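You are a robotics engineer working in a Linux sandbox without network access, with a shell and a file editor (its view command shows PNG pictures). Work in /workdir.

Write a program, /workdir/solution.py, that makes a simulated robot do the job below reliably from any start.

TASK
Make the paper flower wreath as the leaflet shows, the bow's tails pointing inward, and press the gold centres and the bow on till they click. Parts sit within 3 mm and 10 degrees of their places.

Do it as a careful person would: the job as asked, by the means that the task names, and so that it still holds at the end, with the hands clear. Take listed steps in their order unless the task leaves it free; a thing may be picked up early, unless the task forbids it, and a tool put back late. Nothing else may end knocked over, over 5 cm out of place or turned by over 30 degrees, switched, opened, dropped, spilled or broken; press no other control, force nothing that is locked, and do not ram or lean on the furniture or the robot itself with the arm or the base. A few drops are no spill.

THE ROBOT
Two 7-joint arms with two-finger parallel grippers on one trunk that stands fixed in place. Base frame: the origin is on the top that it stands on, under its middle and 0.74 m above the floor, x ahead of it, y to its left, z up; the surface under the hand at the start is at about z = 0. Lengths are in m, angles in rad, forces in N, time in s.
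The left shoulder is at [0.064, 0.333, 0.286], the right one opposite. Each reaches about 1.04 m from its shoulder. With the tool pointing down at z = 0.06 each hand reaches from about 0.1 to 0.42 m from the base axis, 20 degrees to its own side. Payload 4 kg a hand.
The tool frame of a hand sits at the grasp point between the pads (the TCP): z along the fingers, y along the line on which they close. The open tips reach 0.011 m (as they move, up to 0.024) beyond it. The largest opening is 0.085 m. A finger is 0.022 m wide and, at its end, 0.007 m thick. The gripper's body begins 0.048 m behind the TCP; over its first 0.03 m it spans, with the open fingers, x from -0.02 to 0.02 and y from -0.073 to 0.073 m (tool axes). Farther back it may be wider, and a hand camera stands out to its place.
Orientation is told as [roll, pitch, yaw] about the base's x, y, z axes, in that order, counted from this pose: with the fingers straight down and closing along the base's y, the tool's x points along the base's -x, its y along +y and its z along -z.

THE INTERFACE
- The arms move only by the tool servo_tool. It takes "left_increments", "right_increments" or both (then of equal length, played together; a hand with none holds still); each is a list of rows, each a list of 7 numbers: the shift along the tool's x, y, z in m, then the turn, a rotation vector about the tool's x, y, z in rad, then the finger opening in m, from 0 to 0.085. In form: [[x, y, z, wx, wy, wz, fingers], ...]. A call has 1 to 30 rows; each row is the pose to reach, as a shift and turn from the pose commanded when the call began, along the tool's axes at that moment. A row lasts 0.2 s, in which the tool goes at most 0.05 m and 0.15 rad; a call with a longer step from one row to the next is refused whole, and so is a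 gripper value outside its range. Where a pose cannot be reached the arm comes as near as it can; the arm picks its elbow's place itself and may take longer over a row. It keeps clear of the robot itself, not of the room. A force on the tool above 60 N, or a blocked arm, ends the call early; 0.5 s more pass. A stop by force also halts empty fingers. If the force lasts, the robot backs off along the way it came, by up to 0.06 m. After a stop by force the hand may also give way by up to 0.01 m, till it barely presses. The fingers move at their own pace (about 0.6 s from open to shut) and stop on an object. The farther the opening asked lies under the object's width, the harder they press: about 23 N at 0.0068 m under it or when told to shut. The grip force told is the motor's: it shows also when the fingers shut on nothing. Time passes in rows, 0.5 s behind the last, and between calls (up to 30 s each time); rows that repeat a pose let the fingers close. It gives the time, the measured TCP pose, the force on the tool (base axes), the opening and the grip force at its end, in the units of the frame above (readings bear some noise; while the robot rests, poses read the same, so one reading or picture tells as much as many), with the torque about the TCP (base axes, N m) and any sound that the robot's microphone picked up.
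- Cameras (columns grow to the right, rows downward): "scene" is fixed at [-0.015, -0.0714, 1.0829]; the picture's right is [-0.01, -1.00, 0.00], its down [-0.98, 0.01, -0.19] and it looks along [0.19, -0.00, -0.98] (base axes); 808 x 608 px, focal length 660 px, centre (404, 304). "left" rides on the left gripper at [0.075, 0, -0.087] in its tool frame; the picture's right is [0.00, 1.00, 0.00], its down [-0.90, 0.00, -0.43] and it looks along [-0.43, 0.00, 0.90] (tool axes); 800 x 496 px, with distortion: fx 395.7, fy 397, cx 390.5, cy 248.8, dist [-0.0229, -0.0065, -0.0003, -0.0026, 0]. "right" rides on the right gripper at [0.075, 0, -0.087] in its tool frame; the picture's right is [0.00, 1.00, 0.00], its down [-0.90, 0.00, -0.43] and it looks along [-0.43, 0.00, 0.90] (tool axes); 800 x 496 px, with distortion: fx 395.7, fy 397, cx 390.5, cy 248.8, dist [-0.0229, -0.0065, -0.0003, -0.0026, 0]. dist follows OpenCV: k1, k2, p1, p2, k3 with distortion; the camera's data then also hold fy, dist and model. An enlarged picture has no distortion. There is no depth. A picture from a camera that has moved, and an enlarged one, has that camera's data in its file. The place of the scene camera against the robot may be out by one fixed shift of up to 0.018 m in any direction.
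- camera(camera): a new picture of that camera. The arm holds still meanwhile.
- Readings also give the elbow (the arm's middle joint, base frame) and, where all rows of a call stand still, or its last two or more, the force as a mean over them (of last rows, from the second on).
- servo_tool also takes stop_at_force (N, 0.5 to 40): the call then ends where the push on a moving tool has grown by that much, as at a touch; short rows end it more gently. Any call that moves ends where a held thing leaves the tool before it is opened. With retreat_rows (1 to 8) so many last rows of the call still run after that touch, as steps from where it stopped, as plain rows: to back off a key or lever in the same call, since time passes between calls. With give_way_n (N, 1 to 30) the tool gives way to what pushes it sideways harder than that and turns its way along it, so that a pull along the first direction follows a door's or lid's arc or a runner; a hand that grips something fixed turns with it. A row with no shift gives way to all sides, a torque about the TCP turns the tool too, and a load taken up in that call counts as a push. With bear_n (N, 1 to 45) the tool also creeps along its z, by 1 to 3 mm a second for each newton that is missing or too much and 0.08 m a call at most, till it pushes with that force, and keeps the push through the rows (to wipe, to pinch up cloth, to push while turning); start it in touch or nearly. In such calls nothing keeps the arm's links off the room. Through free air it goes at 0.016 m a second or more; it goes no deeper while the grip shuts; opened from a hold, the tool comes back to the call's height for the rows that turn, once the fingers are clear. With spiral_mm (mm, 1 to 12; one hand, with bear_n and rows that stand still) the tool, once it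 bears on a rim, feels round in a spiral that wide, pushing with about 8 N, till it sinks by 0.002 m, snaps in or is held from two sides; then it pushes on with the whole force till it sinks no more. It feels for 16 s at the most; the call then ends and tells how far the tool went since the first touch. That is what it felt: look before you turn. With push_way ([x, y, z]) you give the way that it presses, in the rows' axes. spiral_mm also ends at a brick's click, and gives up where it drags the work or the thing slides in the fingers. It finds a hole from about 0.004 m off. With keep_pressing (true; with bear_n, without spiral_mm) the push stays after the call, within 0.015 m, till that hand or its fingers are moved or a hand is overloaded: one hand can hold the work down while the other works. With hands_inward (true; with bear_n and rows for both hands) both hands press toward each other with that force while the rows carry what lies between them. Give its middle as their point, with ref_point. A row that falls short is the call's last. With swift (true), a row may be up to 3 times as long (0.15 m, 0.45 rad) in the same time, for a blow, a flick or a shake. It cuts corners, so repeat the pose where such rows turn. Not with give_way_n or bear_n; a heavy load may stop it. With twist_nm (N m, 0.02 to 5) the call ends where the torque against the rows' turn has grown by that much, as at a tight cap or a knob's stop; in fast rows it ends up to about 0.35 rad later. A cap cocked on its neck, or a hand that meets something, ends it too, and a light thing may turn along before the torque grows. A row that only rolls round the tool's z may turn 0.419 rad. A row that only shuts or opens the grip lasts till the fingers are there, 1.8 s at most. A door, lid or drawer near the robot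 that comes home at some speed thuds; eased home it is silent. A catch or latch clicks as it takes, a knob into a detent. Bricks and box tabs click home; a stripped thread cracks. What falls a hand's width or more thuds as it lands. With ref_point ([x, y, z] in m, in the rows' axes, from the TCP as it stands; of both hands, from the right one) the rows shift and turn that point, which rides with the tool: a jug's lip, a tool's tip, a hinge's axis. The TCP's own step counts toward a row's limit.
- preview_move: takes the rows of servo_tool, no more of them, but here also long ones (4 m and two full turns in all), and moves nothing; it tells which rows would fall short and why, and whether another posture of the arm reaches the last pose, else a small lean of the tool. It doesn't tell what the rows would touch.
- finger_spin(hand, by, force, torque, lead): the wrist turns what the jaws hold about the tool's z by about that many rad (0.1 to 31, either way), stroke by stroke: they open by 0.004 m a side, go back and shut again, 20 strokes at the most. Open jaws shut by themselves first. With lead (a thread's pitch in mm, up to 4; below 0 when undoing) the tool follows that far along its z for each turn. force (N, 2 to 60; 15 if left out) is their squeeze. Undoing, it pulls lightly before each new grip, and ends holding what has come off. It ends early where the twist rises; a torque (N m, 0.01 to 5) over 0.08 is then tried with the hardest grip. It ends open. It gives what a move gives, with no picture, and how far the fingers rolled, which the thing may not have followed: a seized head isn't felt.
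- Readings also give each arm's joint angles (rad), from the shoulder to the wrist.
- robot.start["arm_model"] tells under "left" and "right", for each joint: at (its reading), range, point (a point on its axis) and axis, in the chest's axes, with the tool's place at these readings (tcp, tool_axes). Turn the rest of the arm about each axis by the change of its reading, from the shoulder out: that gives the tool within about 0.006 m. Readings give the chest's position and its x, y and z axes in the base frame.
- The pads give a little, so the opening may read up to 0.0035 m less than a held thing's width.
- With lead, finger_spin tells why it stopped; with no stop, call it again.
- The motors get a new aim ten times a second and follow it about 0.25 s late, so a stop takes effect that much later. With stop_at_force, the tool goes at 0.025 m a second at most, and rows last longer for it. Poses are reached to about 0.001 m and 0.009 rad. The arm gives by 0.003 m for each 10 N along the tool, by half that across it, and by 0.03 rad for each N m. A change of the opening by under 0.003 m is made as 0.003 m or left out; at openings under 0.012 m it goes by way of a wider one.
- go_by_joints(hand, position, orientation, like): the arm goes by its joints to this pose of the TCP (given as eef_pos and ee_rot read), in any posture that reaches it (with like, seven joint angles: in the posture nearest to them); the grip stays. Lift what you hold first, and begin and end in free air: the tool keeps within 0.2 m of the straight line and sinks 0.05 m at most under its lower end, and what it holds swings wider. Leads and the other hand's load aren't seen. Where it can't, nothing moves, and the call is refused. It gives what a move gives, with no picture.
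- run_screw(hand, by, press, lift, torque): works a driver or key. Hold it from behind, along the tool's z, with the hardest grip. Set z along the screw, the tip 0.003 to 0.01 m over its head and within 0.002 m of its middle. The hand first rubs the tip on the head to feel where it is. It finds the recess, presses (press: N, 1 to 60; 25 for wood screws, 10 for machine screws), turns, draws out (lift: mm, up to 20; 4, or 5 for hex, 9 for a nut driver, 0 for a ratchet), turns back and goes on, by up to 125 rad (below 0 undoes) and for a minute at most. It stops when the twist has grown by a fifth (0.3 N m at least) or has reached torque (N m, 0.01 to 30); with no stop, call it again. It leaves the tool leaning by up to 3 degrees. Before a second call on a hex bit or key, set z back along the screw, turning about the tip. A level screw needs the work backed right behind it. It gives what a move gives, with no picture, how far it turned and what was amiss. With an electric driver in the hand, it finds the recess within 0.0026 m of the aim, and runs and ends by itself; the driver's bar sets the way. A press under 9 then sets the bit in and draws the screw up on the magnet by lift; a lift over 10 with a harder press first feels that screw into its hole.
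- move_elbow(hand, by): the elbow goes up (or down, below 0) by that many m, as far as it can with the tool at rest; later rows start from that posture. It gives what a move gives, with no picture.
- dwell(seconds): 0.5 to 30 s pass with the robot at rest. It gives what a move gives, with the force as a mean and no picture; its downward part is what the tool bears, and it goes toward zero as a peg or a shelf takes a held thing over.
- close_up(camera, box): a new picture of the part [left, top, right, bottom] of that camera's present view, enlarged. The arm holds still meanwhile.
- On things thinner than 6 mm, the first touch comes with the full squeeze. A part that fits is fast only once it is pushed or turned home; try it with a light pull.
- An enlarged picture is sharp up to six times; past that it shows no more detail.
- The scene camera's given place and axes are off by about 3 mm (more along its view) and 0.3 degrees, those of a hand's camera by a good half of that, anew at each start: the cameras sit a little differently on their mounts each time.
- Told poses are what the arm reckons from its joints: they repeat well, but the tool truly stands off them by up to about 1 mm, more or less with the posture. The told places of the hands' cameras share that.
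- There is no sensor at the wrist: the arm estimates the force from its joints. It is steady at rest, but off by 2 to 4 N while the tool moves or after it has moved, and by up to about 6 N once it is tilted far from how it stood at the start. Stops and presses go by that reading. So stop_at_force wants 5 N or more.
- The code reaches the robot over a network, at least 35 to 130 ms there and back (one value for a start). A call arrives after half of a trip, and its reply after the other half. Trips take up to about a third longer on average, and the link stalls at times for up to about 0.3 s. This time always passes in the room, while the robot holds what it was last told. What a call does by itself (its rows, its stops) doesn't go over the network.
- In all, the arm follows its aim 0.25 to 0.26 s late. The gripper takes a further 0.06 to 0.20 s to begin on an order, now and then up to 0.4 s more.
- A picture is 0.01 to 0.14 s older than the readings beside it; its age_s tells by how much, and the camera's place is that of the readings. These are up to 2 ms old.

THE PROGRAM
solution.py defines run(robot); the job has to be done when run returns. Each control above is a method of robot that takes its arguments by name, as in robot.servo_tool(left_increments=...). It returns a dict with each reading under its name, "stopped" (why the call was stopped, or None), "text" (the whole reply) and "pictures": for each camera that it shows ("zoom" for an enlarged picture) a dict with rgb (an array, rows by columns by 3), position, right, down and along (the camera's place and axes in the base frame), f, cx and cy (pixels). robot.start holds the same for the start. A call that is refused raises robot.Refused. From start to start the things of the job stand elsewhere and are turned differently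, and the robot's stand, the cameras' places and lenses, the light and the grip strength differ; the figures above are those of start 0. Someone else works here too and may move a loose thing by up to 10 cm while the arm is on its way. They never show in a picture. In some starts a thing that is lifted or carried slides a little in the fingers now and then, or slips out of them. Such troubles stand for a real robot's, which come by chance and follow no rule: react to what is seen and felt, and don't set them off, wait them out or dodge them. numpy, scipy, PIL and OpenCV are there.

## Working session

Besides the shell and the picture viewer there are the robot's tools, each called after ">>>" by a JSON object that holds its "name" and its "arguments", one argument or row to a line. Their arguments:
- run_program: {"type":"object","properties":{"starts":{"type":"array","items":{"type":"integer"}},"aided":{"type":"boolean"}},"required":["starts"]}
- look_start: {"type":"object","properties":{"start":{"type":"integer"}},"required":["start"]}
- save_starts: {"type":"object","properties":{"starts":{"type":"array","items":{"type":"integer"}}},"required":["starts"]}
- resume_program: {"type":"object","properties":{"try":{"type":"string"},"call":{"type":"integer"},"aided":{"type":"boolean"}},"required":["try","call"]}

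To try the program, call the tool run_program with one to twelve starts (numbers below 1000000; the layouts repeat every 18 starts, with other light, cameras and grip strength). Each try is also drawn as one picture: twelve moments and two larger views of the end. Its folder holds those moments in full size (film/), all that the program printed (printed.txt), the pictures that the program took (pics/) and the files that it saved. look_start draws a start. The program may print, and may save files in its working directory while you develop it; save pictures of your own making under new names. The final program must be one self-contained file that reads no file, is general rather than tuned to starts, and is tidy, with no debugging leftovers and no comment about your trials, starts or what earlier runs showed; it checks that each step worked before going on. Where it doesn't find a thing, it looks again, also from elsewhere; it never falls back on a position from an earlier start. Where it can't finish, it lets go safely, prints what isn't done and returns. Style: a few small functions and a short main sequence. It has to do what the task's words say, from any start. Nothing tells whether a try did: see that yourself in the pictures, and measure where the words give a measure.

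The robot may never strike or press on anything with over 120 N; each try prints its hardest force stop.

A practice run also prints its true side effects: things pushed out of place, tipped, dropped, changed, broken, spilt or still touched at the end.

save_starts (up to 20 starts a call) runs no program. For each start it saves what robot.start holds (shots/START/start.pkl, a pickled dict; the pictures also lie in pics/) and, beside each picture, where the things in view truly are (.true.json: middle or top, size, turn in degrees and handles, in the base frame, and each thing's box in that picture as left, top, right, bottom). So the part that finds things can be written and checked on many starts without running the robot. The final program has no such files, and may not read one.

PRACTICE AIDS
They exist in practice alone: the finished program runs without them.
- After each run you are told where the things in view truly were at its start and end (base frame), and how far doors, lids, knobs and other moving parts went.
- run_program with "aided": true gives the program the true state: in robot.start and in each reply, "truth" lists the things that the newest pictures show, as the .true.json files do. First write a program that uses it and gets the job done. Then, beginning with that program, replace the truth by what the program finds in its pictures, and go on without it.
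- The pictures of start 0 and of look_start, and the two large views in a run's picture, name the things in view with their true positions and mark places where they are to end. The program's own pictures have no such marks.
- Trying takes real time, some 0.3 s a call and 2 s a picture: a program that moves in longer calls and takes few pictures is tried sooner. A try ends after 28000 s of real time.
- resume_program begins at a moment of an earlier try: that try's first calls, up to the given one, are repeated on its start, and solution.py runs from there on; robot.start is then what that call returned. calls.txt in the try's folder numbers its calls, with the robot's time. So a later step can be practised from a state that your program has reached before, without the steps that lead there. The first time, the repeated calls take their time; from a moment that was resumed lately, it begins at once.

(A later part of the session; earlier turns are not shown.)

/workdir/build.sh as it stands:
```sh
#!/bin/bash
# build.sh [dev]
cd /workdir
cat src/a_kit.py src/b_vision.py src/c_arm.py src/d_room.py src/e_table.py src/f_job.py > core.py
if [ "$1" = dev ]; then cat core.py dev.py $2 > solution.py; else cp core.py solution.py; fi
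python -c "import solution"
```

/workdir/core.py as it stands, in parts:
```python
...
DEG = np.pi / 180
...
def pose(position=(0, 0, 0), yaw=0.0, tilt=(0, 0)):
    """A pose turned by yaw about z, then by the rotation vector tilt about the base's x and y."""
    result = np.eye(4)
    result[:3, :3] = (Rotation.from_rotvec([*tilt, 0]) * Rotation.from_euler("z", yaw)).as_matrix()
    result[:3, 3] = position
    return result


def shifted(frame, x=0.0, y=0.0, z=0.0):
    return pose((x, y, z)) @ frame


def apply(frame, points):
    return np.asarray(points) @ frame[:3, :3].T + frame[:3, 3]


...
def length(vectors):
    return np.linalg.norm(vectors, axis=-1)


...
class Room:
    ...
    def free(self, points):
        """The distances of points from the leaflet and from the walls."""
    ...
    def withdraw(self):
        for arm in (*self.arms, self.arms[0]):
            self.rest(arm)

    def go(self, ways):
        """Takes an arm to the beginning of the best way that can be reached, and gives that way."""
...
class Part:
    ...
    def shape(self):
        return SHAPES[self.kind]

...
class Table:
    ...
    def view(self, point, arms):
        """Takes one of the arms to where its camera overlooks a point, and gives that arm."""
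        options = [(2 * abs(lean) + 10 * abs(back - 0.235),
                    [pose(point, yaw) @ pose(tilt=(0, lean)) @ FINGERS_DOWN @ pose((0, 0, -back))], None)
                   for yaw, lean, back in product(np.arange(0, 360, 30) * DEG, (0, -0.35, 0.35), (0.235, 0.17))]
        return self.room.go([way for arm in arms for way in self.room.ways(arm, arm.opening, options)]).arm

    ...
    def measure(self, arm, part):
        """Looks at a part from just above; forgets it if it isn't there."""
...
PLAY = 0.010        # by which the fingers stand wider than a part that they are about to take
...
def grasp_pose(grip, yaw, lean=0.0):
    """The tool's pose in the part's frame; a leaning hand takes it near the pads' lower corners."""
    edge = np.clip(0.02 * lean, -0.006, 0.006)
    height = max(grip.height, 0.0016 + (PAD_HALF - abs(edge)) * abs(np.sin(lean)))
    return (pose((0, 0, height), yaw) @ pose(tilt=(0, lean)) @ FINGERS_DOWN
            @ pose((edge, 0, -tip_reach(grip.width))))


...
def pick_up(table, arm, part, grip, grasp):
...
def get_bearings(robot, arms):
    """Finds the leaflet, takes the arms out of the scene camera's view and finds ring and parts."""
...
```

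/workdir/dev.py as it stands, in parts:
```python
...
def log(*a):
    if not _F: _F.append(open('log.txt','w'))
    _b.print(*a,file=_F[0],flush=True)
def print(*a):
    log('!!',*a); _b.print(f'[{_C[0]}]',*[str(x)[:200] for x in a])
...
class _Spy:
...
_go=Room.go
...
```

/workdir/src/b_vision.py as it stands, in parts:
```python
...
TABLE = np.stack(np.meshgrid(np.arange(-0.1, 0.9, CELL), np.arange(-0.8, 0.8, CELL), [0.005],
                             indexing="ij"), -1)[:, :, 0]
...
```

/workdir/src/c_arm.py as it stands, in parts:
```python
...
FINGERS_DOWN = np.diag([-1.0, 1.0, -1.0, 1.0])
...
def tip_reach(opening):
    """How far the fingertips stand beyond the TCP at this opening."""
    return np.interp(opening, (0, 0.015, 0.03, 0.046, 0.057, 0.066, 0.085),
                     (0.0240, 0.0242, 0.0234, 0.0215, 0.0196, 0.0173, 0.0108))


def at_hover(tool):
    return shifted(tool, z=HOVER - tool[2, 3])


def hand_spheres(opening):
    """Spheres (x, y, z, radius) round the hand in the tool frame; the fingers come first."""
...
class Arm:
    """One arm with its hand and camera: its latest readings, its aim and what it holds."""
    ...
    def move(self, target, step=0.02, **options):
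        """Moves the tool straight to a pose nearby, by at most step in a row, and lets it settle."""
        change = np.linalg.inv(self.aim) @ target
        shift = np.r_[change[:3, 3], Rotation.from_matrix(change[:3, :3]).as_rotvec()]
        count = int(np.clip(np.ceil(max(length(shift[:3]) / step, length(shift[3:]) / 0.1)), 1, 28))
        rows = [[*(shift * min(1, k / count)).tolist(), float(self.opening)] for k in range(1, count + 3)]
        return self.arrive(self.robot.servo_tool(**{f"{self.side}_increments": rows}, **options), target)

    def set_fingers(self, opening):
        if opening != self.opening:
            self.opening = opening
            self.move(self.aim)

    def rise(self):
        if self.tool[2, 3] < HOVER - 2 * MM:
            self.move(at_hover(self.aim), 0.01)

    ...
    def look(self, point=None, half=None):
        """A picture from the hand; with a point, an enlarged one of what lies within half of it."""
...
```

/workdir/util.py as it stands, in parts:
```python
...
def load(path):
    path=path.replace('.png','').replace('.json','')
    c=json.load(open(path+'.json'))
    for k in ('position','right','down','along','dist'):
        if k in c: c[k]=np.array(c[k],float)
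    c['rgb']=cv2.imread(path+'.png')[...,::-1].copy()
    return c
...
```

```bash
cd /workdir && cat src/f_job.py dev.py; cat t_cs4.py; cat lg.sh; cat pv.py
```

```text
# ---------------------------------------------------------------- handling a part

PLAY = 0.010        # by which the fingers stand wider than a part that they are about to take
LEANS = np.array([0, 6, -6, 12, -12, 18, -18, 24, -24, 30, -30]) * DEG      # of a hand in a tight spot


def grasp_pose(grip, yaw, lean=0.0):
    """The tool's pose in the part's frame; a leaning hand takes it near the pads' lower corners."""
    edge = np.clip(0.02 * lean, -0.006, 0.006)
    height = max(grip.height, 0.0016 + (PAD_HALF - abs(edge)) * abs(np.sin(lean)))
    return (pose((0, 0, height), yaw) @ pose(tilt=(0, lean)) @ FINGERS_DOWN
            @ pose((edge, 0, -tip_reach(grip.width))))


def mounting_ways(table, arm, shape, grip, hold, peg):
    """Ways to the peg for a part so held: beside it, where the camera sees it; over it; down."""
    options = []
    for yaw in yaw_of(table.ring) + shape.yaw + np.arange(0, 2 * np.pi - 0.01, shape.period):
        seated = pose((*peg_tip(table.ring, peg)[:2], shape.seat), yaw) @ np.linalg.inv(hold)
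        options.append((0, [at_hover(seated @ pose((-0.045, 0, 0))), at_hover(seated), seated], yaw))
    return table.room.ways(arm, grip.width + PLAY, options)


def grasping_ways(table, arm, part, peg):
    """Ways to take a part; those that can go on to its peg are much preferred."""
    ways = []
    for rank, grip in enumerate(part.shape.grips):
        pads = np.array([(x, side * (grip.width + PLAY + 0.01) / 2, tip_reach(grip.width))
                         for x in (-0.006, 0.006) for side in (1, -1)])
        options, onward = [], {}
        for yaw in np.array(grip.yaws) * DEG:
            key = round(yaw / DEG) % round(part.shape.period / DEG)
            if grip.mounts and key not in onward:
                hold = np.linalg.inv(grasp_pose(grip, yaw))
                onward[key] = [way.cost for way in mounting_ways(table, arm, part.shape, grip, hold, peg)]
            for lean in LEANS if not grip.mounts or part.shape.clicks else LEANS[:1]:
                grasp = grasp_pose(grip, yaw, lean)
                tool = part.frame @ grasp
                direct = bool(lean == 0 and onward.get(key))
                crowding = np.clip(0.014 - table.space(apply(tool, pads), part).min(), 0, 0.014)
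                cost = 0.5 * rank + 300 * crowding + 4 * abs(lean) + (min(*onward[key], 3) / 2 if direct else 4)
                options.append((cost, [at_hover(tool), tool], (grip, grasp, direct)))
        ways += table.room.ways(arm, grip.width + PLAY, options)
    return ways


def approach(table, part, peg):
    """Takes a hand over a part, again and again till the part lies as it was planned for."""
    table.room.widen(part.place, 0.1)
    for _ in range(4):
        ways = [way for arm in table.room.arms for way in grasping_ways(table, arm, part, peg)]
        if not ways:
            table.forget(part)
        way = table.room.go(ways)
        planned = part.frame
        table.measure(way.arm, part)
        change = np.linalg.inv(planned) @ part.frame
        if length(change[:3, 3]) < 0.005 and max(abs(yaw_of(change)), tilt_of(change)) < 6 * DEG:
            return way.arm, *way.choice
    raise Setback("it does not stay in its place")


def pick_up(table, arm, part, grip, grasp):
    tool = part.frame @ grasp
    arm.move(shifted(tool, z=0.02))
    if not arm.move(tool, 0.003, stop_at_force=8):
        raise Setback("the fingers met something")
    squeeze = 0.008 if part.shape.clicks else 0.0035
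    least_width = grip.width - 0.7 * squeeze
    arm.set_fingers(grip.width - squeeze)
    if not least_width < arm.width < grip.width + 0.0025:
        arm.set_fingers(grip.width + PLAY)
        raise Setback("the fingers did not close on it")
    table.parts.remove(part)
    arm.load = Load(part, grip, np.linalg.inv(arm.tool) @ part.frame, least_width)
    arm.rise()


def regauge(arm):
    """Measures how the part sits in the fingers now; gives how far it has slid."""
    frame = gauge(arm, arm.load.part.shape, arm.tool @ arm.load.hold)
    if frame is None:
        raise Setback("it sits askew in the fingers")
    before, arm.load.hold = arm.load.hold, np.linalg.inv(arm.tool) @ frame
    return length(before[:3, 3] - arm.load.hold[:3, 3])


def let_go(arm):
    width, arm.load = arm.load.grip.width, None
    arm.set_fingers(width + 0.008)
    arm.rise()


def set_down(table, arm, peg):
    """Lays the held part on a free spot from which it can well be taken to its peg."""
    part, grip, hold = arm.load.part, arm.load.grip, arm.load.hold
    spots = TABLE[::10, ::10][table.seen[::10, ::10]] * (1, 1, 0)
    space = np.minimum(table.space(spots), table.room.free(spots).min(0) - 0.03) - part.shape.radius
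    first = part.shape.grips[0]
    upright = np.linalg.inv(grasp_pose(first, first.yaws[0] * DEG))
    takers = [taker for taker in table.room.arms if mounting_ways(table, taker, part.shape, first, upright, peg)]
    awkward = np.min([np.maximum(np.abs(length((spots - taker.chain.shoulder)[:, :2]) - 0.45) - 0.13, 0)
                      for taker in takers or table.room.arms], axis=0)
    costs = (40 * awkward + 40 * np.maximum(0.05 - space, 0) + 40 * np.maximum(0.2 - length(spots), 0)
             + 3 * length(spots - arm.tool[:3, 3]) + 1000 * (space < 0.015))
    options = []
    for k, yaw in product(np.argsort(costs)[:60], np.arange(0, 360, 30) * DEG):
        tool = pose(spots[k], yaw) @ np.linalg.inv(hold)
        options.append((costs[k], [at_hover(tool), tool], pose(spots[k], yaw)))
    part.frame = table.room.go(table.room.ways(arm, grip.width + PLAY, options)).choice
    tool = part.frame @ np.linalg.inv(hold)
    arm.move(shifted(tool, z=0.015))
    arm.move(tool, 0.002, stop_at_force=6)
    table.parts.append(part)
    let_go(arm)


def sight_peg(table, arm, peg):
    """Carries the part beside its peg and measures that; gives its tip and the part's yaw on it."""
    load = arm.load
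    for _ in range(3):
        yaw = table.room.go(mounting_ways(table, arm, load.part.shape, load.grip, load.hold, peg)).choice
        expected = peg_tip(table.ring, peg)
        tip = find_peg(arm.look(expected, 0.012), expected, 0.006)
        if tip is not None:
            table.ring = shifted(table.ring, *(tip - expected))
            return tip, yaw
        table.locate_ring([arm])
    raise Setback("its peg is not to be seen")


def thread(arm, tip, yaw):
    """Lowers the held part over the peg; tells whether the peg went into its hole."""
    shape = arm.load.part.shape

    def tool_at(height):
        return pose((*tip[:2], height), yaw) @ np.linalg.inv(arm.load.hold)

    regauge(arm)
    arm.move(at_hover(tool_at(0)))
    arm.move(tool_at(tip[2] + 0.005), 0.008)
    regauge(arm)
    arm.move(tool_at(tip[2] + 0.0015), 0.002)
    tips = apply(tool_at(0), (0, 0, tip_reach(arm.width)))[2]
    lowest = min(max(shape.seat + (0.002 if shape.clicks else 0.001), shape.floor - tips), tip[2] - 0.004)
    arm.move(tool_at(lowest), 0.001, stop_at_force=8)
    regauge(arm)
    miss = (arm.tool @ arm.load.hold)[:3, 3] - (*tip[:2], lowest)
    return arm.clicked or (miss[2] < 0.0018 and length(miss[:2]) < 0.0025)


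def press(arm):
    """Pushes straight down, harder step by step, till it clicks; then eases off."""
    start = arm.aim
    for depth in np.arange(0.002, 0.03, 0.002):
        if arm.clicked or arm.force[2] > 30:
            break
        arm.move(shifted(start, z=-depth), 0.001)
    arm.move(shifted(arm.aim, z=arm.tool[2, 3] - arm.aim[2, 3]), 0.004)


def press_from_above(arm, frame):
    """Presses a part that stands on its peg with the tips of the shut fingers."""
    arm.set_fingers(0.0)
    over = pose((*frame[:2, 3], frame[2, 3] + 0.018 + tip_reach(0)), yaw_of(arm.aim @ FINGERS_DOWN))
    arm.move(at_hover(over) @ FINGERS_DOWN)
    arm.move(over @ FINGERS_DOWN, 0.004, stop_at_force=8)
    press(arm)
    arm.rise()


def put_on(table, arm, peg):
    """Puts the held part on its peg and checks how it sits; if badly, it counts as loose again."""
    part, arm.clicked = arm.load.part, False
    for aside in (0, 0.8 * MM, -0.8 * MM):
        tip, yaw = sight_peg(table, arm, peg)
        if thread(arm, tip + aside * arm.tool[:3, 0], yaw):
            break
        arm.rise()
    else:
        raise Setback("it does not go on its peg")
    if part.shape.clicks:
        press(arm)
    let_go(arm)
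    part.frame = pose((*tip[:2], part.shape.seat), yaw)
    if part.shape.clicks and not arm.clicked:
        press_from_above(arm, part.frame)
    if arm.clicked:
        return
    frame = gauge(arm, part.shape, part.frame)
    if frame is None:
        raise Setback("it is not on its peg")
    error = np.linalg.inv(part.frame) @ frame
    if part.shape.clicks or length(error[:3, 3]) > 0.003 or max(abs(yaw_of(error)), tilt_of(error)) > 8 * DEG:
        part.frame = frame
        table.parts.append(part)
        raise Setback("it sits badly on its peg")


def free_hands(table, peg):
    """Lifts the hands off the work and lays down what they hold."""
    for arm in table.room.arms:
        arm.rise()
        if arm.load:
            set_down(table, arm, peg)


def mount(table, kind, colour, peg):
    """Gets one part onto its peg, by way of a better spot if need be."""
    part = Part(kind, colour, pose(peg_tip(table.ring, peg)))
    for _ in range(10):
        try:
            free_hands(table, peg)
            part = table.find(kind, colour, part.place)
            arm, grip, grasp, direct = approach(table, part, peg)
            pick_up(table, arm, part, grip, grasp)
            if direct:
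                return put_on(table, arm, peg)
            set_down(table, arm, peg)
        except Setback as reason:
            print(f"Trouble with the {colour} {kind}: {reason}.")
    raise Setback(f"the {colour} {kind} could not be put on")


def get_bearings(robot, arms):
    """Finds the leaflet, takes the arms out of the scene camera's view and finds ring and parts."""
    pictures = [Picture.of(robot.start["pictures"]["scene"]), *(arm.first_picture for arm in arms)]
    for _ in range(4):
        leaflet, score = find_leaflet(pictures)
        if score > 0.4:
            break
        for arm in arms:
            arm.move(shifted(arm.aim, z=0.04) @ pose(yaw=0.6))
        pictures[1:] = [arm.look() for arm in arms]
    else:
        raise Setback("the leaflet is not to be seen")
    table = Table(robot, Room(arms, leaflet))
    table.room.withdraw()
    scene = table.scene()
    table.locate_ring(arms)
    scene.position += table.scene_shift
    table.room.leaflet, _ = find_leaflet([scene, *pictures[1:]])
    table.room.withdraw()
    table.note(table.scene())
    return table


def run(robot):
    arms, steps = [Arm(robot, "left"), Arm(robot, "right")], list(STEPS)
    try:
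        table = get_bearings(robot, arms)
        while steps:
            mount(table, *steps[0])
            del steps[0]
        table.room.withdraw()
    except (Setback, robot.Refused) as reason:
        print(f"Stopping: {reason}.")
    print("Not done:", steps) if steps else print("The wreath is done.")


# ---- development overlay
np.set_printoptions(precision=3,suppress=True,linewidth=220)
import time as _time, builtins as _b
_N=[0];_C=[0];_T=[0.0];_F=[]
def log(*a):
    if not _F: _F.append(open('log.txt','w'))
    _b.print(*a,file=_F[0],flush=True)
def print(*a):
    log('!!',*a); _b.print(f'[{_C[0]}]',*[str(x)[:200] for x in a])
def fmt(T): return None if T is None else f"({T[0,3]*1e3:.1f},{T[1,3]*1e3:.1f},{T[2,3]*1e3:.1f}) yaw {yaw_of(T)/DEG:.1f} tilt {tilt_of(T)/DEG:.1f}"
def draw(name,picture,lines,point,half,step):
    v=picture.around(point,half,step); im=np.clip(np.exp(v.log)-8,0,255).astype(np.uint8)[...,::-1].copy()
    for a in v.project(lines[:,0]): cv2.circle(im,tuple(np.round(a*16).astype(int).tolist()),14,(0,255,255),-1,cv2.LINE_AA,4)
    cv2.putText(im,f'{_C[0]} {name}',(3,14),0,0.5,(255,255,0)); cv2.imwrite(f'd{_C[0]:04d}_{name}.jpg',im)
class _Spy:
    def __init__(s,r): s.r=r; s.start=r.start; s.Refused=r.Refused
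    def __getattr__(s,name):
        def f(**k):
            _C[0]+=1
            try: r=getattr(s.r,name)(**k)
            except s.r.Refused as e: log(_C[0],name,'REFUSED',e,k); raise
            side=k.get('hand') or ('left' if 'left_increments' in k else 'right' if 'right_increments' in k else None)
            if side:
                p=np.array(r[side+'_eef_pos'])*1e3; a=np.array(r[side+'_ee_rot'])/DEG
                extra={k:v for k,v in r.items() if not k.startswith(('left','right','chest')) and k not in ('text','pictures','time_s','arm_model','truth','head pan, tilt') and v is not None}
                log(f"  {_C[0]} t{r['time_s']:.0f} {name[:2]} {side[0]} {p.round(1)} {a.round(1)} w {r[side+'_grip_width']*1e3:.1f} g {r[side+'_grasp_force']} F {r[side+'_contact_force']} q {np.array(r[side+'_joint angles']).round(2)} {extra or ''}")
            else: log(f"  {_C[0]} {name} {k}")
            return r
        return f
_run=run
def run(robot): _run(_Spy(robot))
_ex,_ro,_pg,_rp,_fl=exact_pose,rough_pose,find_peg,ring_pose,find_leaflet
def exact_pose(p,s,g):
    f,sh=_ex(p,s,g); log('    exact',fmt(f),round(sh,2)); draw('exact',p,apply(f,s.marks),g[:3,3],s.radius+0.008,(s.radius+0.008)/160); return f,sh
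def rough_pose(p,s,g,*a):
    f,sc=_ro(p,s,g,*a); log('    rough',fmt(g),'->',fmt(f),round(float(sc),2))
    if s.marks is None: draw('gold',p,centre_outline(p,f),g[:3,3],0.016,0.1*MM)
    return f,sc
def find_peg(p,g,r):
    t=_pg(p,g,r); log('    peg',g*1e3,None if t is None else t*1e3); draw('peg',p,edges(circle(1*MM,0,10))+(g if t is None else t),g,0.012,0.075*MM); return t
def ring_pose(p,m):
    f,sc=_rp(p,m); log('    ring',fmt(f),sc); draw('ring',p,np.concatenate([edges(circle(4*MM,0,8))+peg_tip(f,k) for k in PEGS]),m,0.11,0.4*MM); return f,sc
def find_leaflet(p):
    f,sc=_fl(p); log('leaflet',fmt(f),sc); return f,sc
_mount=mount
def mount(table,*a):
    log('=== STEP',a,[f'{p.colour[:2]}{p.kind[:2]}{p.place[0]*1e3:.0f},{p.place[1]*1e3:.0f}' for p in table.parts]); return _mount(table,*a)
_go=Room.go
def _go2(s,ways):
    w=_go(s,ways); c=s.clearance(w.arm,w.joints,w.opening,s.other(w.arm).spheres())[:,:3].min(0)
    log(f'    way {w.arm.side} cost {w.cost:.1f} clear {c*1e3}',(f'width {w.choice[0].width} direct {w.choice[2]}' if isinstance(w.choice,tuple) else '')); return w
Room.go=_go2
_rg=regauge
def regauge(arm):
    d=_rg(arm); log(f'    slid {d*1e3:.1f} hold',fmt(FINGERS_DOWN@arm.load.hold)); return d
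_tv=top_view
def top_view(picture,leaflet,spheres):
    import pickle
    m,shown=_tv(picture,leaflet,spheres)
    with open(f'tv{_C[0]:04d}.pkl','wb') as f: pickle.dump((picture.position,leaflet,spheres),f)
    return m,shown
from t_bow import *
for i in (0,3,4,6,14,16,17):
    s=start(i)
    class R: start=s
    for side in ('left','right'):
        a=Arm(R,side); out=f'{i} {side[0]} {a.camera_shift*1e3} {a.camera_fit:.2f}'
        for run in glob.glob(f'runs/01[02]_start{i}')[:1]:
            cs=[(c,f) for c,f in piccalls(run).items() if side in f]
            for c,f in cs[::max(1,len(cs)//3)][:4]:
                T,w=tool_at(run,c,side[0]); v,sh=camera_shift(Picture.of(load(f)),T,w/1e3); out+=f' | w{w:.0f} {np.round(v*1e3,1)} {sh:.2f}'
        print(out)
#!/bin/bash
# lg.sh run from to
awk -v a=$2 -v b=$3 '/^  [0-9]+ /{c=$1} c>=a&&c<=b' runs/$1/log.txt | sed -E 's/ q \[[^]]*\]//; s/\[ +/[/g; s/ +/ /g; s/\{.camera.: .(left|right).(, .box.*)?\}//' | cut -c1-${4:-170}
from t_top import *
ims=[]
for a in sys.argv[1:]:
    run,cs=a.split(':'); pc=piccalls(run)
    for c in cs.split(','):
        im=cv2.resize(cv2.imread(pc[int(c)]),(533,330),interpolation=cv2.INTER_AREA); cv2.putText(im,f'{run[-7:]} {c}',(3,14),0,0.5,(255,255,0)); ims.append(im)
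sheet(ims,'/workdir/v/a.png',min(3,len(ims)))
```

```bash
cd /workdir && cat t_bow.py t_top.py util.py | head -120; ls runs | tail -30; sed -i "s#for run in glob.glob(f'runs/01\[02\]_start{i}')\[:1\]:#for run in [r[5:] for r in glob.glob(f'runs/01[02]_start{i}')[:1]]:#" t_cs4.py; python t_cs4.py
```

```text
from t_top import *
np.set_printoptions(precision=2,suppress=True,linewidth=200)
def tool_at(run,call,side):
    for l in open(f'runs/{run}/log.txt'):
        m=re.match(r'  (\d+) t\d+ \w\w (\w) \[([^]]*)\] \[([^]]*)\] w ([\d.]+)',l)
        if m and int(m[1])<=call and m[2]==side: T=pose(np.array(m[3].split(),float)/1e3); T[:3,:3]=Rotation.from_euler('xyz',np.array(m[4].split(),float)*DEG).as_matrix(); w=float(m[5])
    return T@FINGERS_DOWN,w
def logged(run,call):
    c=0
    for l in open(f'runs/{run}/log.txt'):
        m=re.match(r'  (\d+) ',l)
        if m: c=int(m[1])
        m=re.match(r'    exact \(([^)]*)\) yaw ([-\d.]+)',l)
        if m and c==call: return pose(np.array(m[1].split(','),float)/1e3,float(m[2])*DEG)
if __name__=='__main__':
  sh=SHAPES['bow']
  for run,side,cs in (('010_start6','r',(369,376,379,382,451,458,461)),('010_start4','l',(310,317,320,323)),('010_start1','r',(315,323,326,329)),('010_start10','l',(371,379,382,385))):
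    for c in cs:
        p=pic(run,c); g=logged(run,c); T,w=tool_at(run,c,side)
        view=p.around(g[:3,3],0.044,0.1*MM); im=blur(view.log.mean(2),1.0); out=''
        for n in (6,7):
            f=lambda t: apply(nudged(g,t[:6]),sh.marks*(1+0.01*np.r_[t,0][6],1,1))
            v,share=refine(view,im,f,np.zeros(n),(10,7,4,3,2)); F=nudged(g,v[:6]); H=FINGERS_DOWN@np.linalg.inv(T)@F
            out+=f' | {H[:3,3]*1e3} tilt {tilt_of(H)/DEG:.1f} sh {share:.2f} {v[6:]}'
        print(run[-7:],c,w,out)
import sys,re,glob
from util import *
exec(open('core.py').read())
def state(run,call):
    """joints and widths at a call, from the log"""
    s=start(int(run.split('start')[1])%18); st={k:(np.array(s[k+'_joint angles']),0.085) for k in('left','right')}
    for l in open(f'runs/{run}/log.txt'):
        m=re.match(r'  (\d+) t\d+ \w\w (\w) .* w ([\d.]+) g .* q \[([^]]*)\]',l)
        if m and int(m[1])<=call: st['left' if m[2]=='l' else 'right']=(np.array(m[4].split(),float),float(m[3])/1e3)
        m=re.match(r'leaflet \(([-\d.]+),([-\d.]+),.*yaw ([-\d.]+)',l)
        if m: L=pose((float(m[1])/1e3,float(m[2])/1e3,0),float(m[3])*DEG)
    sp=[MAST]
    for k,(q,w) in st.items(): c=Chain(s,k); sp+=[c.spheres(q[None],w)[0],c.column]
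    return L,np.concatenate(sp)
def piccalls(run):
    calls=[int(m[1]) for l in open(f'runs/{run}/log.txt') if (m:=re.match(r'  (\d+) (camera|close_up) ',l))]
    fs=sorted(f for f in glob.glob(f'runs/{run}/pics/*.png') if '/000_' not in f); fs.sort(key=lambda f:int(f.split('/')[-1].split('_')[0])); return dict(zip(calls,fs))
def pic(run,call): return Picture.of(load(piccalls(run)[call]))
COL={'green':(0,255,0),'gold':(0,255,255),'purple':(255,0,255),'red':(0,0,255),'blue':(255,128,0),'white':(255,255,255)}
def show(run,call):
    L,sp=state(run,call); p=pic(run,call); masks,shown=top_view(p,L,sp)
    im=cv2.remap(np.clip(np.exp(p.log)-8,0,255).astype(np.uint8)[...,::-1].copy(),p.project(TABLE).astype(np.float32),None,cv2.INTER_LINEAR)
    im[~shown]//=3
    for k,m in masks.items(): im[m&~(cv2.erode(m.astype('u1'),np.ones((3,3)))>0)]=COL[k]
    for k,c,pl in find_blobs(masks,shown): cv2.circle(im,tuple(int(v) for v in cell_of(pl)[::-1]),22,(0,128,255),1)
    im=im[::-1,::-1][40:,100:700].copy(); cv2.putText(im,f'{run} {call}',(3,14),0,0.5,(255,255,0)); return im
if __name__=='__main__':
    sheet([show(*a.split(':')[:1],int(a.split(':')[1])) for a in sys.argv[1:]],'v/a.png',3)
import cv2,numpy as np,json,pickle
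def sheet(fs,out,cols=2,scale=1):
    ims=[cv2.imread(f) if isinstance(f,str) else f for f in fs]
    if scale!=1: ims=[cv2.resize(i,None,fx=scale,fy=scale,interpolation=cv2.INTER_AREA) for i in ims]
    H=max(i.shape[0] for i in ims);W=max(i.shape[1] for i in ims)
    ims=[cv2.copyMakeBorder(i,0,H-i.shape[0],0,W-i.shape[1],0) for i in ims]
    while len(ims)%cols: ims.append(ims[0]*0)
    cv2.imwrite(out,np.vstack([np.hstack(ims[i:i+cols]) for i in range(0,len(ims),cols)]))
def load(path):
    path=path.replace('.png','').replace('.json','')
    c=json.load(open(path+'.json'))
    for k in ('position','right','down','along','dist'):
        if k in c: c[k]=np.array(c[k],float)
    c['rgb']=cv2.imread(path+'.png')[...,::-1].copy()
    return c
def start(i): return pickle.load(open(f'/workdir/shots/{i}/start.pkl','rb'))
def truth(i):
    T={}
    for c in ('scene','left','right'):
        for t in json.load(open(f'/workdir/shots/{i}/pics/000_{c}.true.json'))['things']:
            T[(t['name'],tuple(t['centre']))]=t
    return list(T.values())
002_start1
003_start1
004_start1
005_start1
006_start1
007_start1
008_start1
009_start0
009_start6
010_start1
010_start10
010_start2
010_start3
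010_start4
010_start6
011_start3
011_start4
012_start11
012_start12
012_start13
012_start14
012_start15
012_start16
012_start17
012_start5
012_start6
012_start7
012_start8
012_start9
0 l [-0.83 -0.6  -0.22] 0.74
0 r [ 0.73 -0.37  0.63] 0.88
3 l [-0.78  2.3  -3.5 ] 0.76 | w61 [-0.8  2.4 -3.5] 0.88 | w56 [-0.3  2.5 -3.5] 0.88 | w42 [-0.8  2.6 -3.5] 0.88 | w21 [-4.   2.   2.7] 0.48
3 r [-1.04  0.71  0.16] 0.93 | w85 [-0.5  0.4 -0.4] 0.83 | w56 [-0.9  0.1  0.3] 0.90 | w68 [-0.   0.5 -0.7] 0.95
4 l [ 1.04  0.36 -1.41] 0.83 | w61 [ 1.4  0.3 -1.7] 0.86 | w55 [ 0.9  0.1 -1.6] 0.79 | w68 [ 1.7  0.  -2. ] 0.86
4 r [ 1.62  0.6  -2.59] 0.98 | w85 [ 2.9 -0.4 -2.1] 0.81 | w41 [ 1.5  0.9 -2.3] 0.90 | w21 [ 1.7  0.6 -3.4] 0.86 | w69 [ 2.5 -0.1 -3. ] 1.00
6 l [ 0.94  0.38 -3.14] 0.95 | w85 [ 0.8  0.5 -2.9] 0.79 | w62 [ 0.9  0.8 -3.2] 0.98 | w59 [ 0.7  0.2 -3. ] 0.79
6 r [-2.28 -1.24 -0.39] 0.98 | w85 [-2.3 -1.8 -0.2] 0.86 | w61 [-2.6 -1.8 -0.2] 0.93 | w41 [-2.3 -1.9 -0.3] 1.00 | w21 [-2.6 -1.6 -0.6] 0.83
14 l [0.75 0.52 0.33] 0.60 | w61 [0.3 0.3 0.4] 0.81 | w59 [0.6 0.8 0.6] 0.76 | w56 [0.7 0.4 0.5] 0.79
14 r [-0.52  0.11  2.65] 0.95 | w85 [-1.4  0.1  2.5] 0.93 | w59 [-1.4 -0.4  2.4] 1.00 | w43 [-0.6 -0.1  2.2] 0.93 | w21 [-0.7 -0.3  2.2] 0.98
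16 l [-0.51 -0.15 -1.94] 0.90 | w61 [-0.2 -0.7 -2.2] 0.74 | w61 [-0.  -0.7 -2.1] 0.76
16 r [ 1.48 -0.54 -5.65] 0.98 | w85 [ 1.8 -0.4 -5.3] 0.98 | w62 [ 1.8 -0.9 -5.1] 0.93 | w62 [ 1.7 -0.7 -5.1] 0.95 | w62 [ 1.9 -0.8 -4.9] 0.93
17 l [ 0.43  1.02 -0.57] 0.88 | w85 [ 0.2  0.7 -1.3] 0.76 | w62 [ 0.8  0.  -1.4] 0.98 | w43 [ 1.   0.4 -1. ] 0.98
17 r [-0.27  0.29 -1.13] 0.83 | w61 [-0.7 -0.2 -0.9] 1.00 | w56 [-0.5  0.4 -0.9] 0.81 | w23 [-1.1  0.3 -1.1] 1.00 | w23 [-1.7  0.2  1.3] 0.64
```

```bash
cd /workdir && ./lg.sh 012_start7 138 175 200; cat runs/012_start7/printed.txt | head -30; sed -n 145,156p runs/012_start7/calls.txt; cat x1.py
```

```text
 138 close_up 
 rough (284.3,-194.7,16.7) yaw -60.3 tilt 0.2 -> (284.4,-195.0,16.7) yaw -60.3 tilt 0.2 0.7
 exact (284.4,-194.7,16.5) yaw -60.4 tilt 0.1 1.0
 slid 0.2 hold (0.4,0.7,-25.3) yaw -179.8 tilt 0.9
 139 t210 se r [284.9 -195. 41.8] [-0.9 -0.3 119.4] w 53.2 g 0.1 F [1.5, 1.0, 0.6] 
 140 t211 se r [284.5 -195.1 74.8] [-0.9 -0.3 119.4] w 53.2 g 0.1 F [2.2, -0.2, -1.3] 
 141 close_up 
 rough (284.2,-194.5,12.0) yaw -60.5 tilt 0.0 -> (284.1,-194.8,12.0) yaw -57.5 tilt 0.0 0.75
 exact (284.0,-194.5,11.6) yaw -59.3 tilt 0.0 1.0
=== STEP ('small', 'white', 'white') ['resm226,-422', 'pubo411,-423', 'blsm235,54', 'goce496,-403', 'goce376,249', 'goce104,150', 'whsm335,89']
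 142 t213 se r [284.5 -195. 74.8] [-0.9 -0.3 119.4] w 41.1 g 0.1 F [2.2, -0.1, -1.3] 
 143 t216 go r [334.4 89.2 74.9] [0. 0.3 105.2] w 41.1 g 0.0 F [2.5, -0.6, -0.3] 
 way right cost 0.3 clear [116.551 214.155 104.191] width 0.0316 direct True
 144 camera 
 rough (334.5,89.2,0.0) yaw -15.0 tilt 0.0 -> (333.7,88.5,0.0) yaw -15.0 tilt 0.0 0.72
 145 close_up 
 rough (333.7,88.5,0.0) yaw -15.0 tilt 0.0 -> (333.5,88.4,-0.0) yaw -15.0 tilt 0.0 0.81
 exact (333.5,88.9,-0.4) yaw -15.4 tilt 0.1 1.0
 146 t218 se r [333.3 88.7 45. ] [0. 0.2 104.7] w 41.1 g 0.2 F [1.3, 1.1, 0.3] 
 147 t220 se r [333.5 88.9 25. ] [0. 0.2 104.7] w 41.1 g 0.0 F [3.3, 1.3, 1.0] 
 148 t222 se r [333.5 89. 25. ] [0. 0.2 104.7] w 31.3 g 10.6 F [3.2, 1.2, 1.2] 
 149 t224 se r [333.3 89. 75.1] [-0.1 0.2 104.7] w 31.3 g 10.0 F [0.9, 1.1, -1.9] 
 150 t225 go r [291.1 -6. 75.2] [-0.2 -0.1 90.8] w 28.1 g 0.0 F [2.0, -0.3, 0.5] {'stopped': 'stopped (right hand): the held thing left the tool; the commanded pose is now the measured one', 'stopped 
!! Trouble with the white small: the part left the fingers.
 151 camera {'camera': 'scene'}
 152 t228 go r [292.8 -8. 240.2] [-0.2 -0.1 89.9] w 28.1 g 0.1 F [2.0, 1.3, -1.4] 
 way right cost 0.2 clear [257.49 194.245 199.228] 
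 153 camera 
 rough (291.0,-7.0,0.0) yaw 0.0 tilt 0.0 -> (291.0,-6.0,0.0) yaw -27.0 tilt 0.0 0.55
 154 t230 se r [292.7 -7.9 239.8] [-0.1 -0.1 89.9] w 41.1 g 0.1 F [2.0, 1.2, -1.3] 
 155 t233 go r [291.1 -5.9 74.5] [0. 0. 92.8] w 41.1 g 0.0 F [2.5, 1.3, 0.0] 
 way right cost 0.2 clear [150.927 206.617 142.978] width 0.0316 direct True
 156 camera 
 rough (291.0,-6.0,0.0) yaw -27.0 tilt 0.0 -> (291.1,-7.1,0.0) yaw -27.0 tilt 0.0 0.43
 157 close_up 
 rough (291.1,-7.1,0.0) yaw -27.0 tilt 0.0 -> (291.1,-7.3,0.0) yaw -27.0 tilt 0.0 0.43
 exact (290.7,-9.9,4.5) yaw -23.7 tilt 9.9 0.35
!! Trouble with the white small: it is not where it was seen.
 158 camera {'camera': 'scene'}
 159 t236 go r [291.9 -7.9 240.2] [-0.1 0.1 89.8] w 41.1 g 0.1 F [2.6, 0.3, -1.8] 
 way right cost 0.2 clear [252.265 194.245 199.13 ] 
 160 camera 
 rough (291.1,-6.0,0.0) yaw 0.0 tilt 0.0 -> (291.2,-6.0,0.0) yaw -27.0 tilt 0.0 0.55
 161 t240 go r [290.8 -6. 74.4] [0. -0.1 92.9] w 41.1 g 0.1 F [1.7, 0.8, 1.3] 
 way right cost 0.2 clear [150.785 206.613 143.14 ] width 0.0316 direct True
 162 camera 
 rough (291.2,-6.0,0.0) yaw -27.0 tilt 0.0 -> (291.2,-7.1,0.0) yaw -27.0 tilt 0.0 0.43
 163 close_up 
 rough (291.2,-7.1,0.0) yaw -27.0 tilt 0.0 -> (291.2,-7.4,0.0) yaw -27.0 tilt 0.0 0.44
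 exact (291.0,-4.8,-5.0) yaw -24.2 tilt 3.3 0.32
!! Trouble with the white small: it is not where it was seen.
 164 camera {'camera': 'scene'}
 165 t243 go r [291.9 -7.5 240.2] [-0.1 -0.2 90.1] w 41.1 g 0.1 F [2.1, -0.6, -2.3] 
 way right cost 0.2 clear [252.265 194.245 199.13 ] 
 166 camera 
 rough (291.0,-5.8,0.0) yaw 0.0 tilt 0.0 -> (291.0,-5.8,0.0) yaw -27.0 tilt 0.0 0.55
 167 t247 go r [290.8 -6.1 74.8] [0.1 0. 93. ] w 41.1 g 0.1 F [2.0, 2.1, 1.1] 
 way right cost 0.2 clear [150.944 206.638 142.954] width 0.0316 direct True
 168 camera 
 rough (291.0,-5.8,0.0) yaw -27.0 tilt 0.0 -> (291.1,-7.4,0.0) yaw -27.0 tilt 0.0 0.43
 169 close_up 
 rough (291.1,-7.4,0.0) yaw -27.0 tilt 0.0 -> (291.1,-7.4,0.0) yaw -27.0 tilt 0.0 0.44
 exact (290.1,-7.5,3.1) yaw -24.3 tilt 14.4 0.38
!! Trouble with the white small: it is not where it was seen.
 170 camera {'camera': 'scene'}
 171 t250 go r [291.8 -8. 240.3] [-0.1 -0.1 90.2] w 41.1 g 0.0 F [3.3, 0.5, -1.9] 
 way right cost 0.2 clear [252.265 194.245 199.13 ] 
 172 camera 
 rough (290.9,-6.0,0.0) yaw 0.0 tilt 0.0 -> (290.8,-6.0,0.0) yaw -27.0 tilt 0.0 0.54
 173 t253 go r [290.7 -5.6 74.9] [0. -0.1 92.8] w 41.1 g 0.0 F [1.5, 1.4, 0.5] 
 way right cost 0.2 clear [151.059 206.618 142.829] width 0.0316 direct True
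 174 camera 
 rough (290.8,-6.0,0.0) yaw -27.0 tilt 0.0 -> (291.4,-7.6,0.0) yaw -27.0 tilt 0.0 0.43
 175 close_up 
 rough (291.4,-7.6,0.0) yaw -27.0 tilt 0.0 -> (291.1,-7.3,0.0) yaw -27.0 tilt 0.0 0.43
 exact (290.1,-2.0,-10.8) yaw -22.3 tilt 10.6 0.39
!! Trouble with the white small: it is not where it was seen.
[60] Trouble with the green leaf: it is not where it was seen.
[150] Trouble with the white small: the part left the fingers.
[157] Trouble with the white small: it is not where it was seen.
[163] Trouble with the white small: it is not where it was seen.
[169] Trouble with the white small: it is not where it was seen.
[175] Trouble with the white small: it is not where it was seen.
[181] Trouble with the white small: it is not where it was seen.
[187] Trouble with the white small: it is not where it was seen.
[193] Trouble with the white small: it is not where it was seen.
[199] Trouble with the white small: it is not where it was seen.
[205] Trouble with the white small: it is not where it was seen.
[205] Stopping: the white small could not be put on.
[205] Not done: [('small', 'white', 'white'), ('small', 'red', 'red'), ('small', 'blue', 'blue'), ('centre', 'gold', 'white'), ('centre', 'gold', 'red'), ('centre', 'gold', 'blue'), ('bow', 'purple', 'bow')]
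145 216.5 s close_up
146 218.0 s servo_tool
147 220.3 s servo_tool
148 221.7 s servo_tool
149 223.6 s servo_tool
150 225.4 s go_by_joints
151 225.5 s camera
152 228.2 s go_by_joints
153 228.2 s camera
154 230.5 s servo_tool
155 232.8 s go_by_joints
156 232.8 s camera

# experiment: bow only, by the knot; then the top press
STEPS[:]=STEPS[-1:]
SHAPES['bow']=replace(SHAPES['bow'],grips=SHAPES['bow'].grips[1:])
_pr=press;_k=[0]
def press(arm):
    _k[0]+=1
    if _k[0]>1: _pr(arm)
```

```bash
cd /workdir && cp -r src src_bak1 && cat > x2.py <<'EOF'

# experiment: tip parts over to see how they lie
def tip_over(table, arm, lean, height, opening):
    part, grip = arm.load.part, arm.load.grip
    spots = TABLE[::10, ::10][table.seen[::10, ::10]] * (1, 1, 0)
    space = np.minimum(table.space(spots), table.room.free(spots).min(0) - 0.03) - part.shape.radius
    costs = 40 * np.maximum(0.07 - space, 0) + 40 * np.maximum(0.25 - length(spots), 0)+ 40 * np.maximum(length(spots)-0.5, 0) + 1000 * (space < 0.015)
    options = []
    for k, yaw in product(np.argsort(costs+np.random.rand(len(costs))*0.3)[:40], np.arange(0, 360, 30) * DEG):
        tool = pose((*spots[k,:2],height), yaw) @ pose(tilt=(0,lean)) @ FINGERS_DOWN @ pose((0,0,-tip_reach(grip.width)))
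        sp = hand_spheres(opening); mid = apply(tool, sp[:,:3]); low = mid[:,2]-sp[:,3] < 0.035
        if low.any() and (table.space(mid[low])-sp[low,3]).min() < 0.005: continue
        options.append((costs[k], [at_hover(tool), tool], (spots[k], tool)))
    ways = table.room.ways(arm, opening, options); log('tip ways', len(options), len(ways))
    way = _go(table.room, ways); spot, tool = way.choice
    arm.move(shifted(tool, z=0.015)); arm.move(tool, 0.002, stop_at_force=6)
    arm.look()
    arm.load=None; arm.set_fingers(opening); arm.look(); arm.rise()
    part.frame=pose(spot); table.parts.append(part)
    a=table.view(spot,[arm]); a.look(); a.look(spot,0.06)
    return part
def run(robot):
    robot=_Spy(robot)
    arms=[Arm(robot,'left'),Arm(robot,'right')]
    table=get_bearings(robot,arms)
    done=[]
    for kind,colour,g,pl,lean,h in (('centre','gold',0,0,70,0.014),('centre','gold',0,0,70,0.014),('bow','purple',0,-30,80,0.036),('leaf','green',1,-30,80,0.032),('large','red',1,-30,80,0.028),('small','blue',1,-30,80,0.024)):
        try:
            part=min([p for p in table.parts if (p.kind,p.colour)==(kind,colour) and p not in done],key=lambda p:abs(length(p.place)-0.35))
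            grip=part.shape.grips[g]
            for _ in range(2):
                ways=[]
                for arm in arms:
                    opts=[(0,[at_hover(part.frame@grasp_pose(grip,y*DEG,pl*DEG)),part.frame@grasp_pose(grip,y*DEG,pl*DEG)],(grip,grasp_pose(grip,y*DEG,pl*DEG),False)) for y in grip.yaws]
                    ways+=table.room.ways(arm,grip.width+PLAY,opts)
                way=table.room.go(ways); table.measure(way.arm,part)
            pick_up(table,way.arm,part,grip,way.choice[1])
            done.append(tip_over(table,way.arm,lean*DEG,h,min(0.085,2*part.shape.radius+0.015)))
        except (Setback,ValueError) as e: print(kind,e)
    table.room.withdraw()
EOF
./build.sh dev x2.py
```

```text
(no output)
```

>>> {"name": "run_program", "arguments": {
  "starts": [1],
  "aided": true
}}

```text
start 1: the program ran to its end; ended at 275 s after 142 calls; force stops 0; side effects: wre bow is still touched; picture: runs/013_start1/film.png
truly, at the start (base frame, m): wreath ring middle [0.32, -0.12, 0.012], turned -90.0 degrees; leaf rosette middle [0.131, -0.085, 0.005], turned 100.0 degrees; large white flower middle [0.075, -0.217, 0.004], turned -104.0 degrees; small white flower middle [0.486, 0.204, 0.003], turned 7.0 degrees; leaf rosette middle [0.464, -0.419, 0.005], turned 165.0 degrees; large red flower middle [0.4, -0.31, 0.004], turned 144.0 degrees; small red flower middle [0.149, -0.169, 0.003], turned 157.0 degrees; leaf rosette middle [0.155, 0.157, 0.005], turned -29.0 degrees; large blue flower middle [0.3, -0.37, 0.004], turned -88.0 degrees; small blue flower middle [0.332, 0.19, 0.003], turned -18.0 degrees; gold flower centre middle [0.137, 0.012, 0.006], turned -137.0 degrees; gold flower centre middle [0.301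, 0.056, 0.006], turned 156.0 degrees; gold flower centre middle [0.449, -0.133, 0.006], turned 77.0 degrees; purple paper bow middle [0.334, -0.485, 0.006], turned 23.0 degrees; wreath leaflet middle [0.58, -0.129, 0.133], turned -93.0 degrees
truly, at the end (base frame, m): wreath ring middle [0.32, -0.12, 0.012], turned -90.0 degrees; leaf rosette middle [0.131, -0.085, 0.005], turned 100.0 degrees; large white flower middle [0.075, -0.217, 0.004], turned -104.0 degrees; small white flower middle [0.486, 0.204, 0.003], turned 7.0 degrees; leaf rosette middle [0.464, -0.419, 0.005], turned 165.0 degrees; large red flower middle [0.092, 0.221, 0.004], turned -29.0 degrees; small red flower middle [0.149, -0.169, 0.003], turned 157.0 degrees; leaf rosette middle [0.225, 0.28, 0.005], turned 29.0 degrees; large blue flower middle [0.3, -0.37, 0.004], turned -88.0 degrees; small blue flower middle [0.374, 0.23, 0.003], turned 150.0 degrees; gold flower centre middle [0.137, 0.012, 0.006], turned -137.0 degrees; gold flower centre middle [0.196, -0.424, 0.006], turned -42.0 degrees; gold flower centre middle [0.403, -0.211, 0.006], turned 72.0 degrees; purple paper bow middle [0.32, -0.488, 0.396], turned -30.0 degrees
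[50] centre the fingers did not close on it
[62] bow no arm can get there
```

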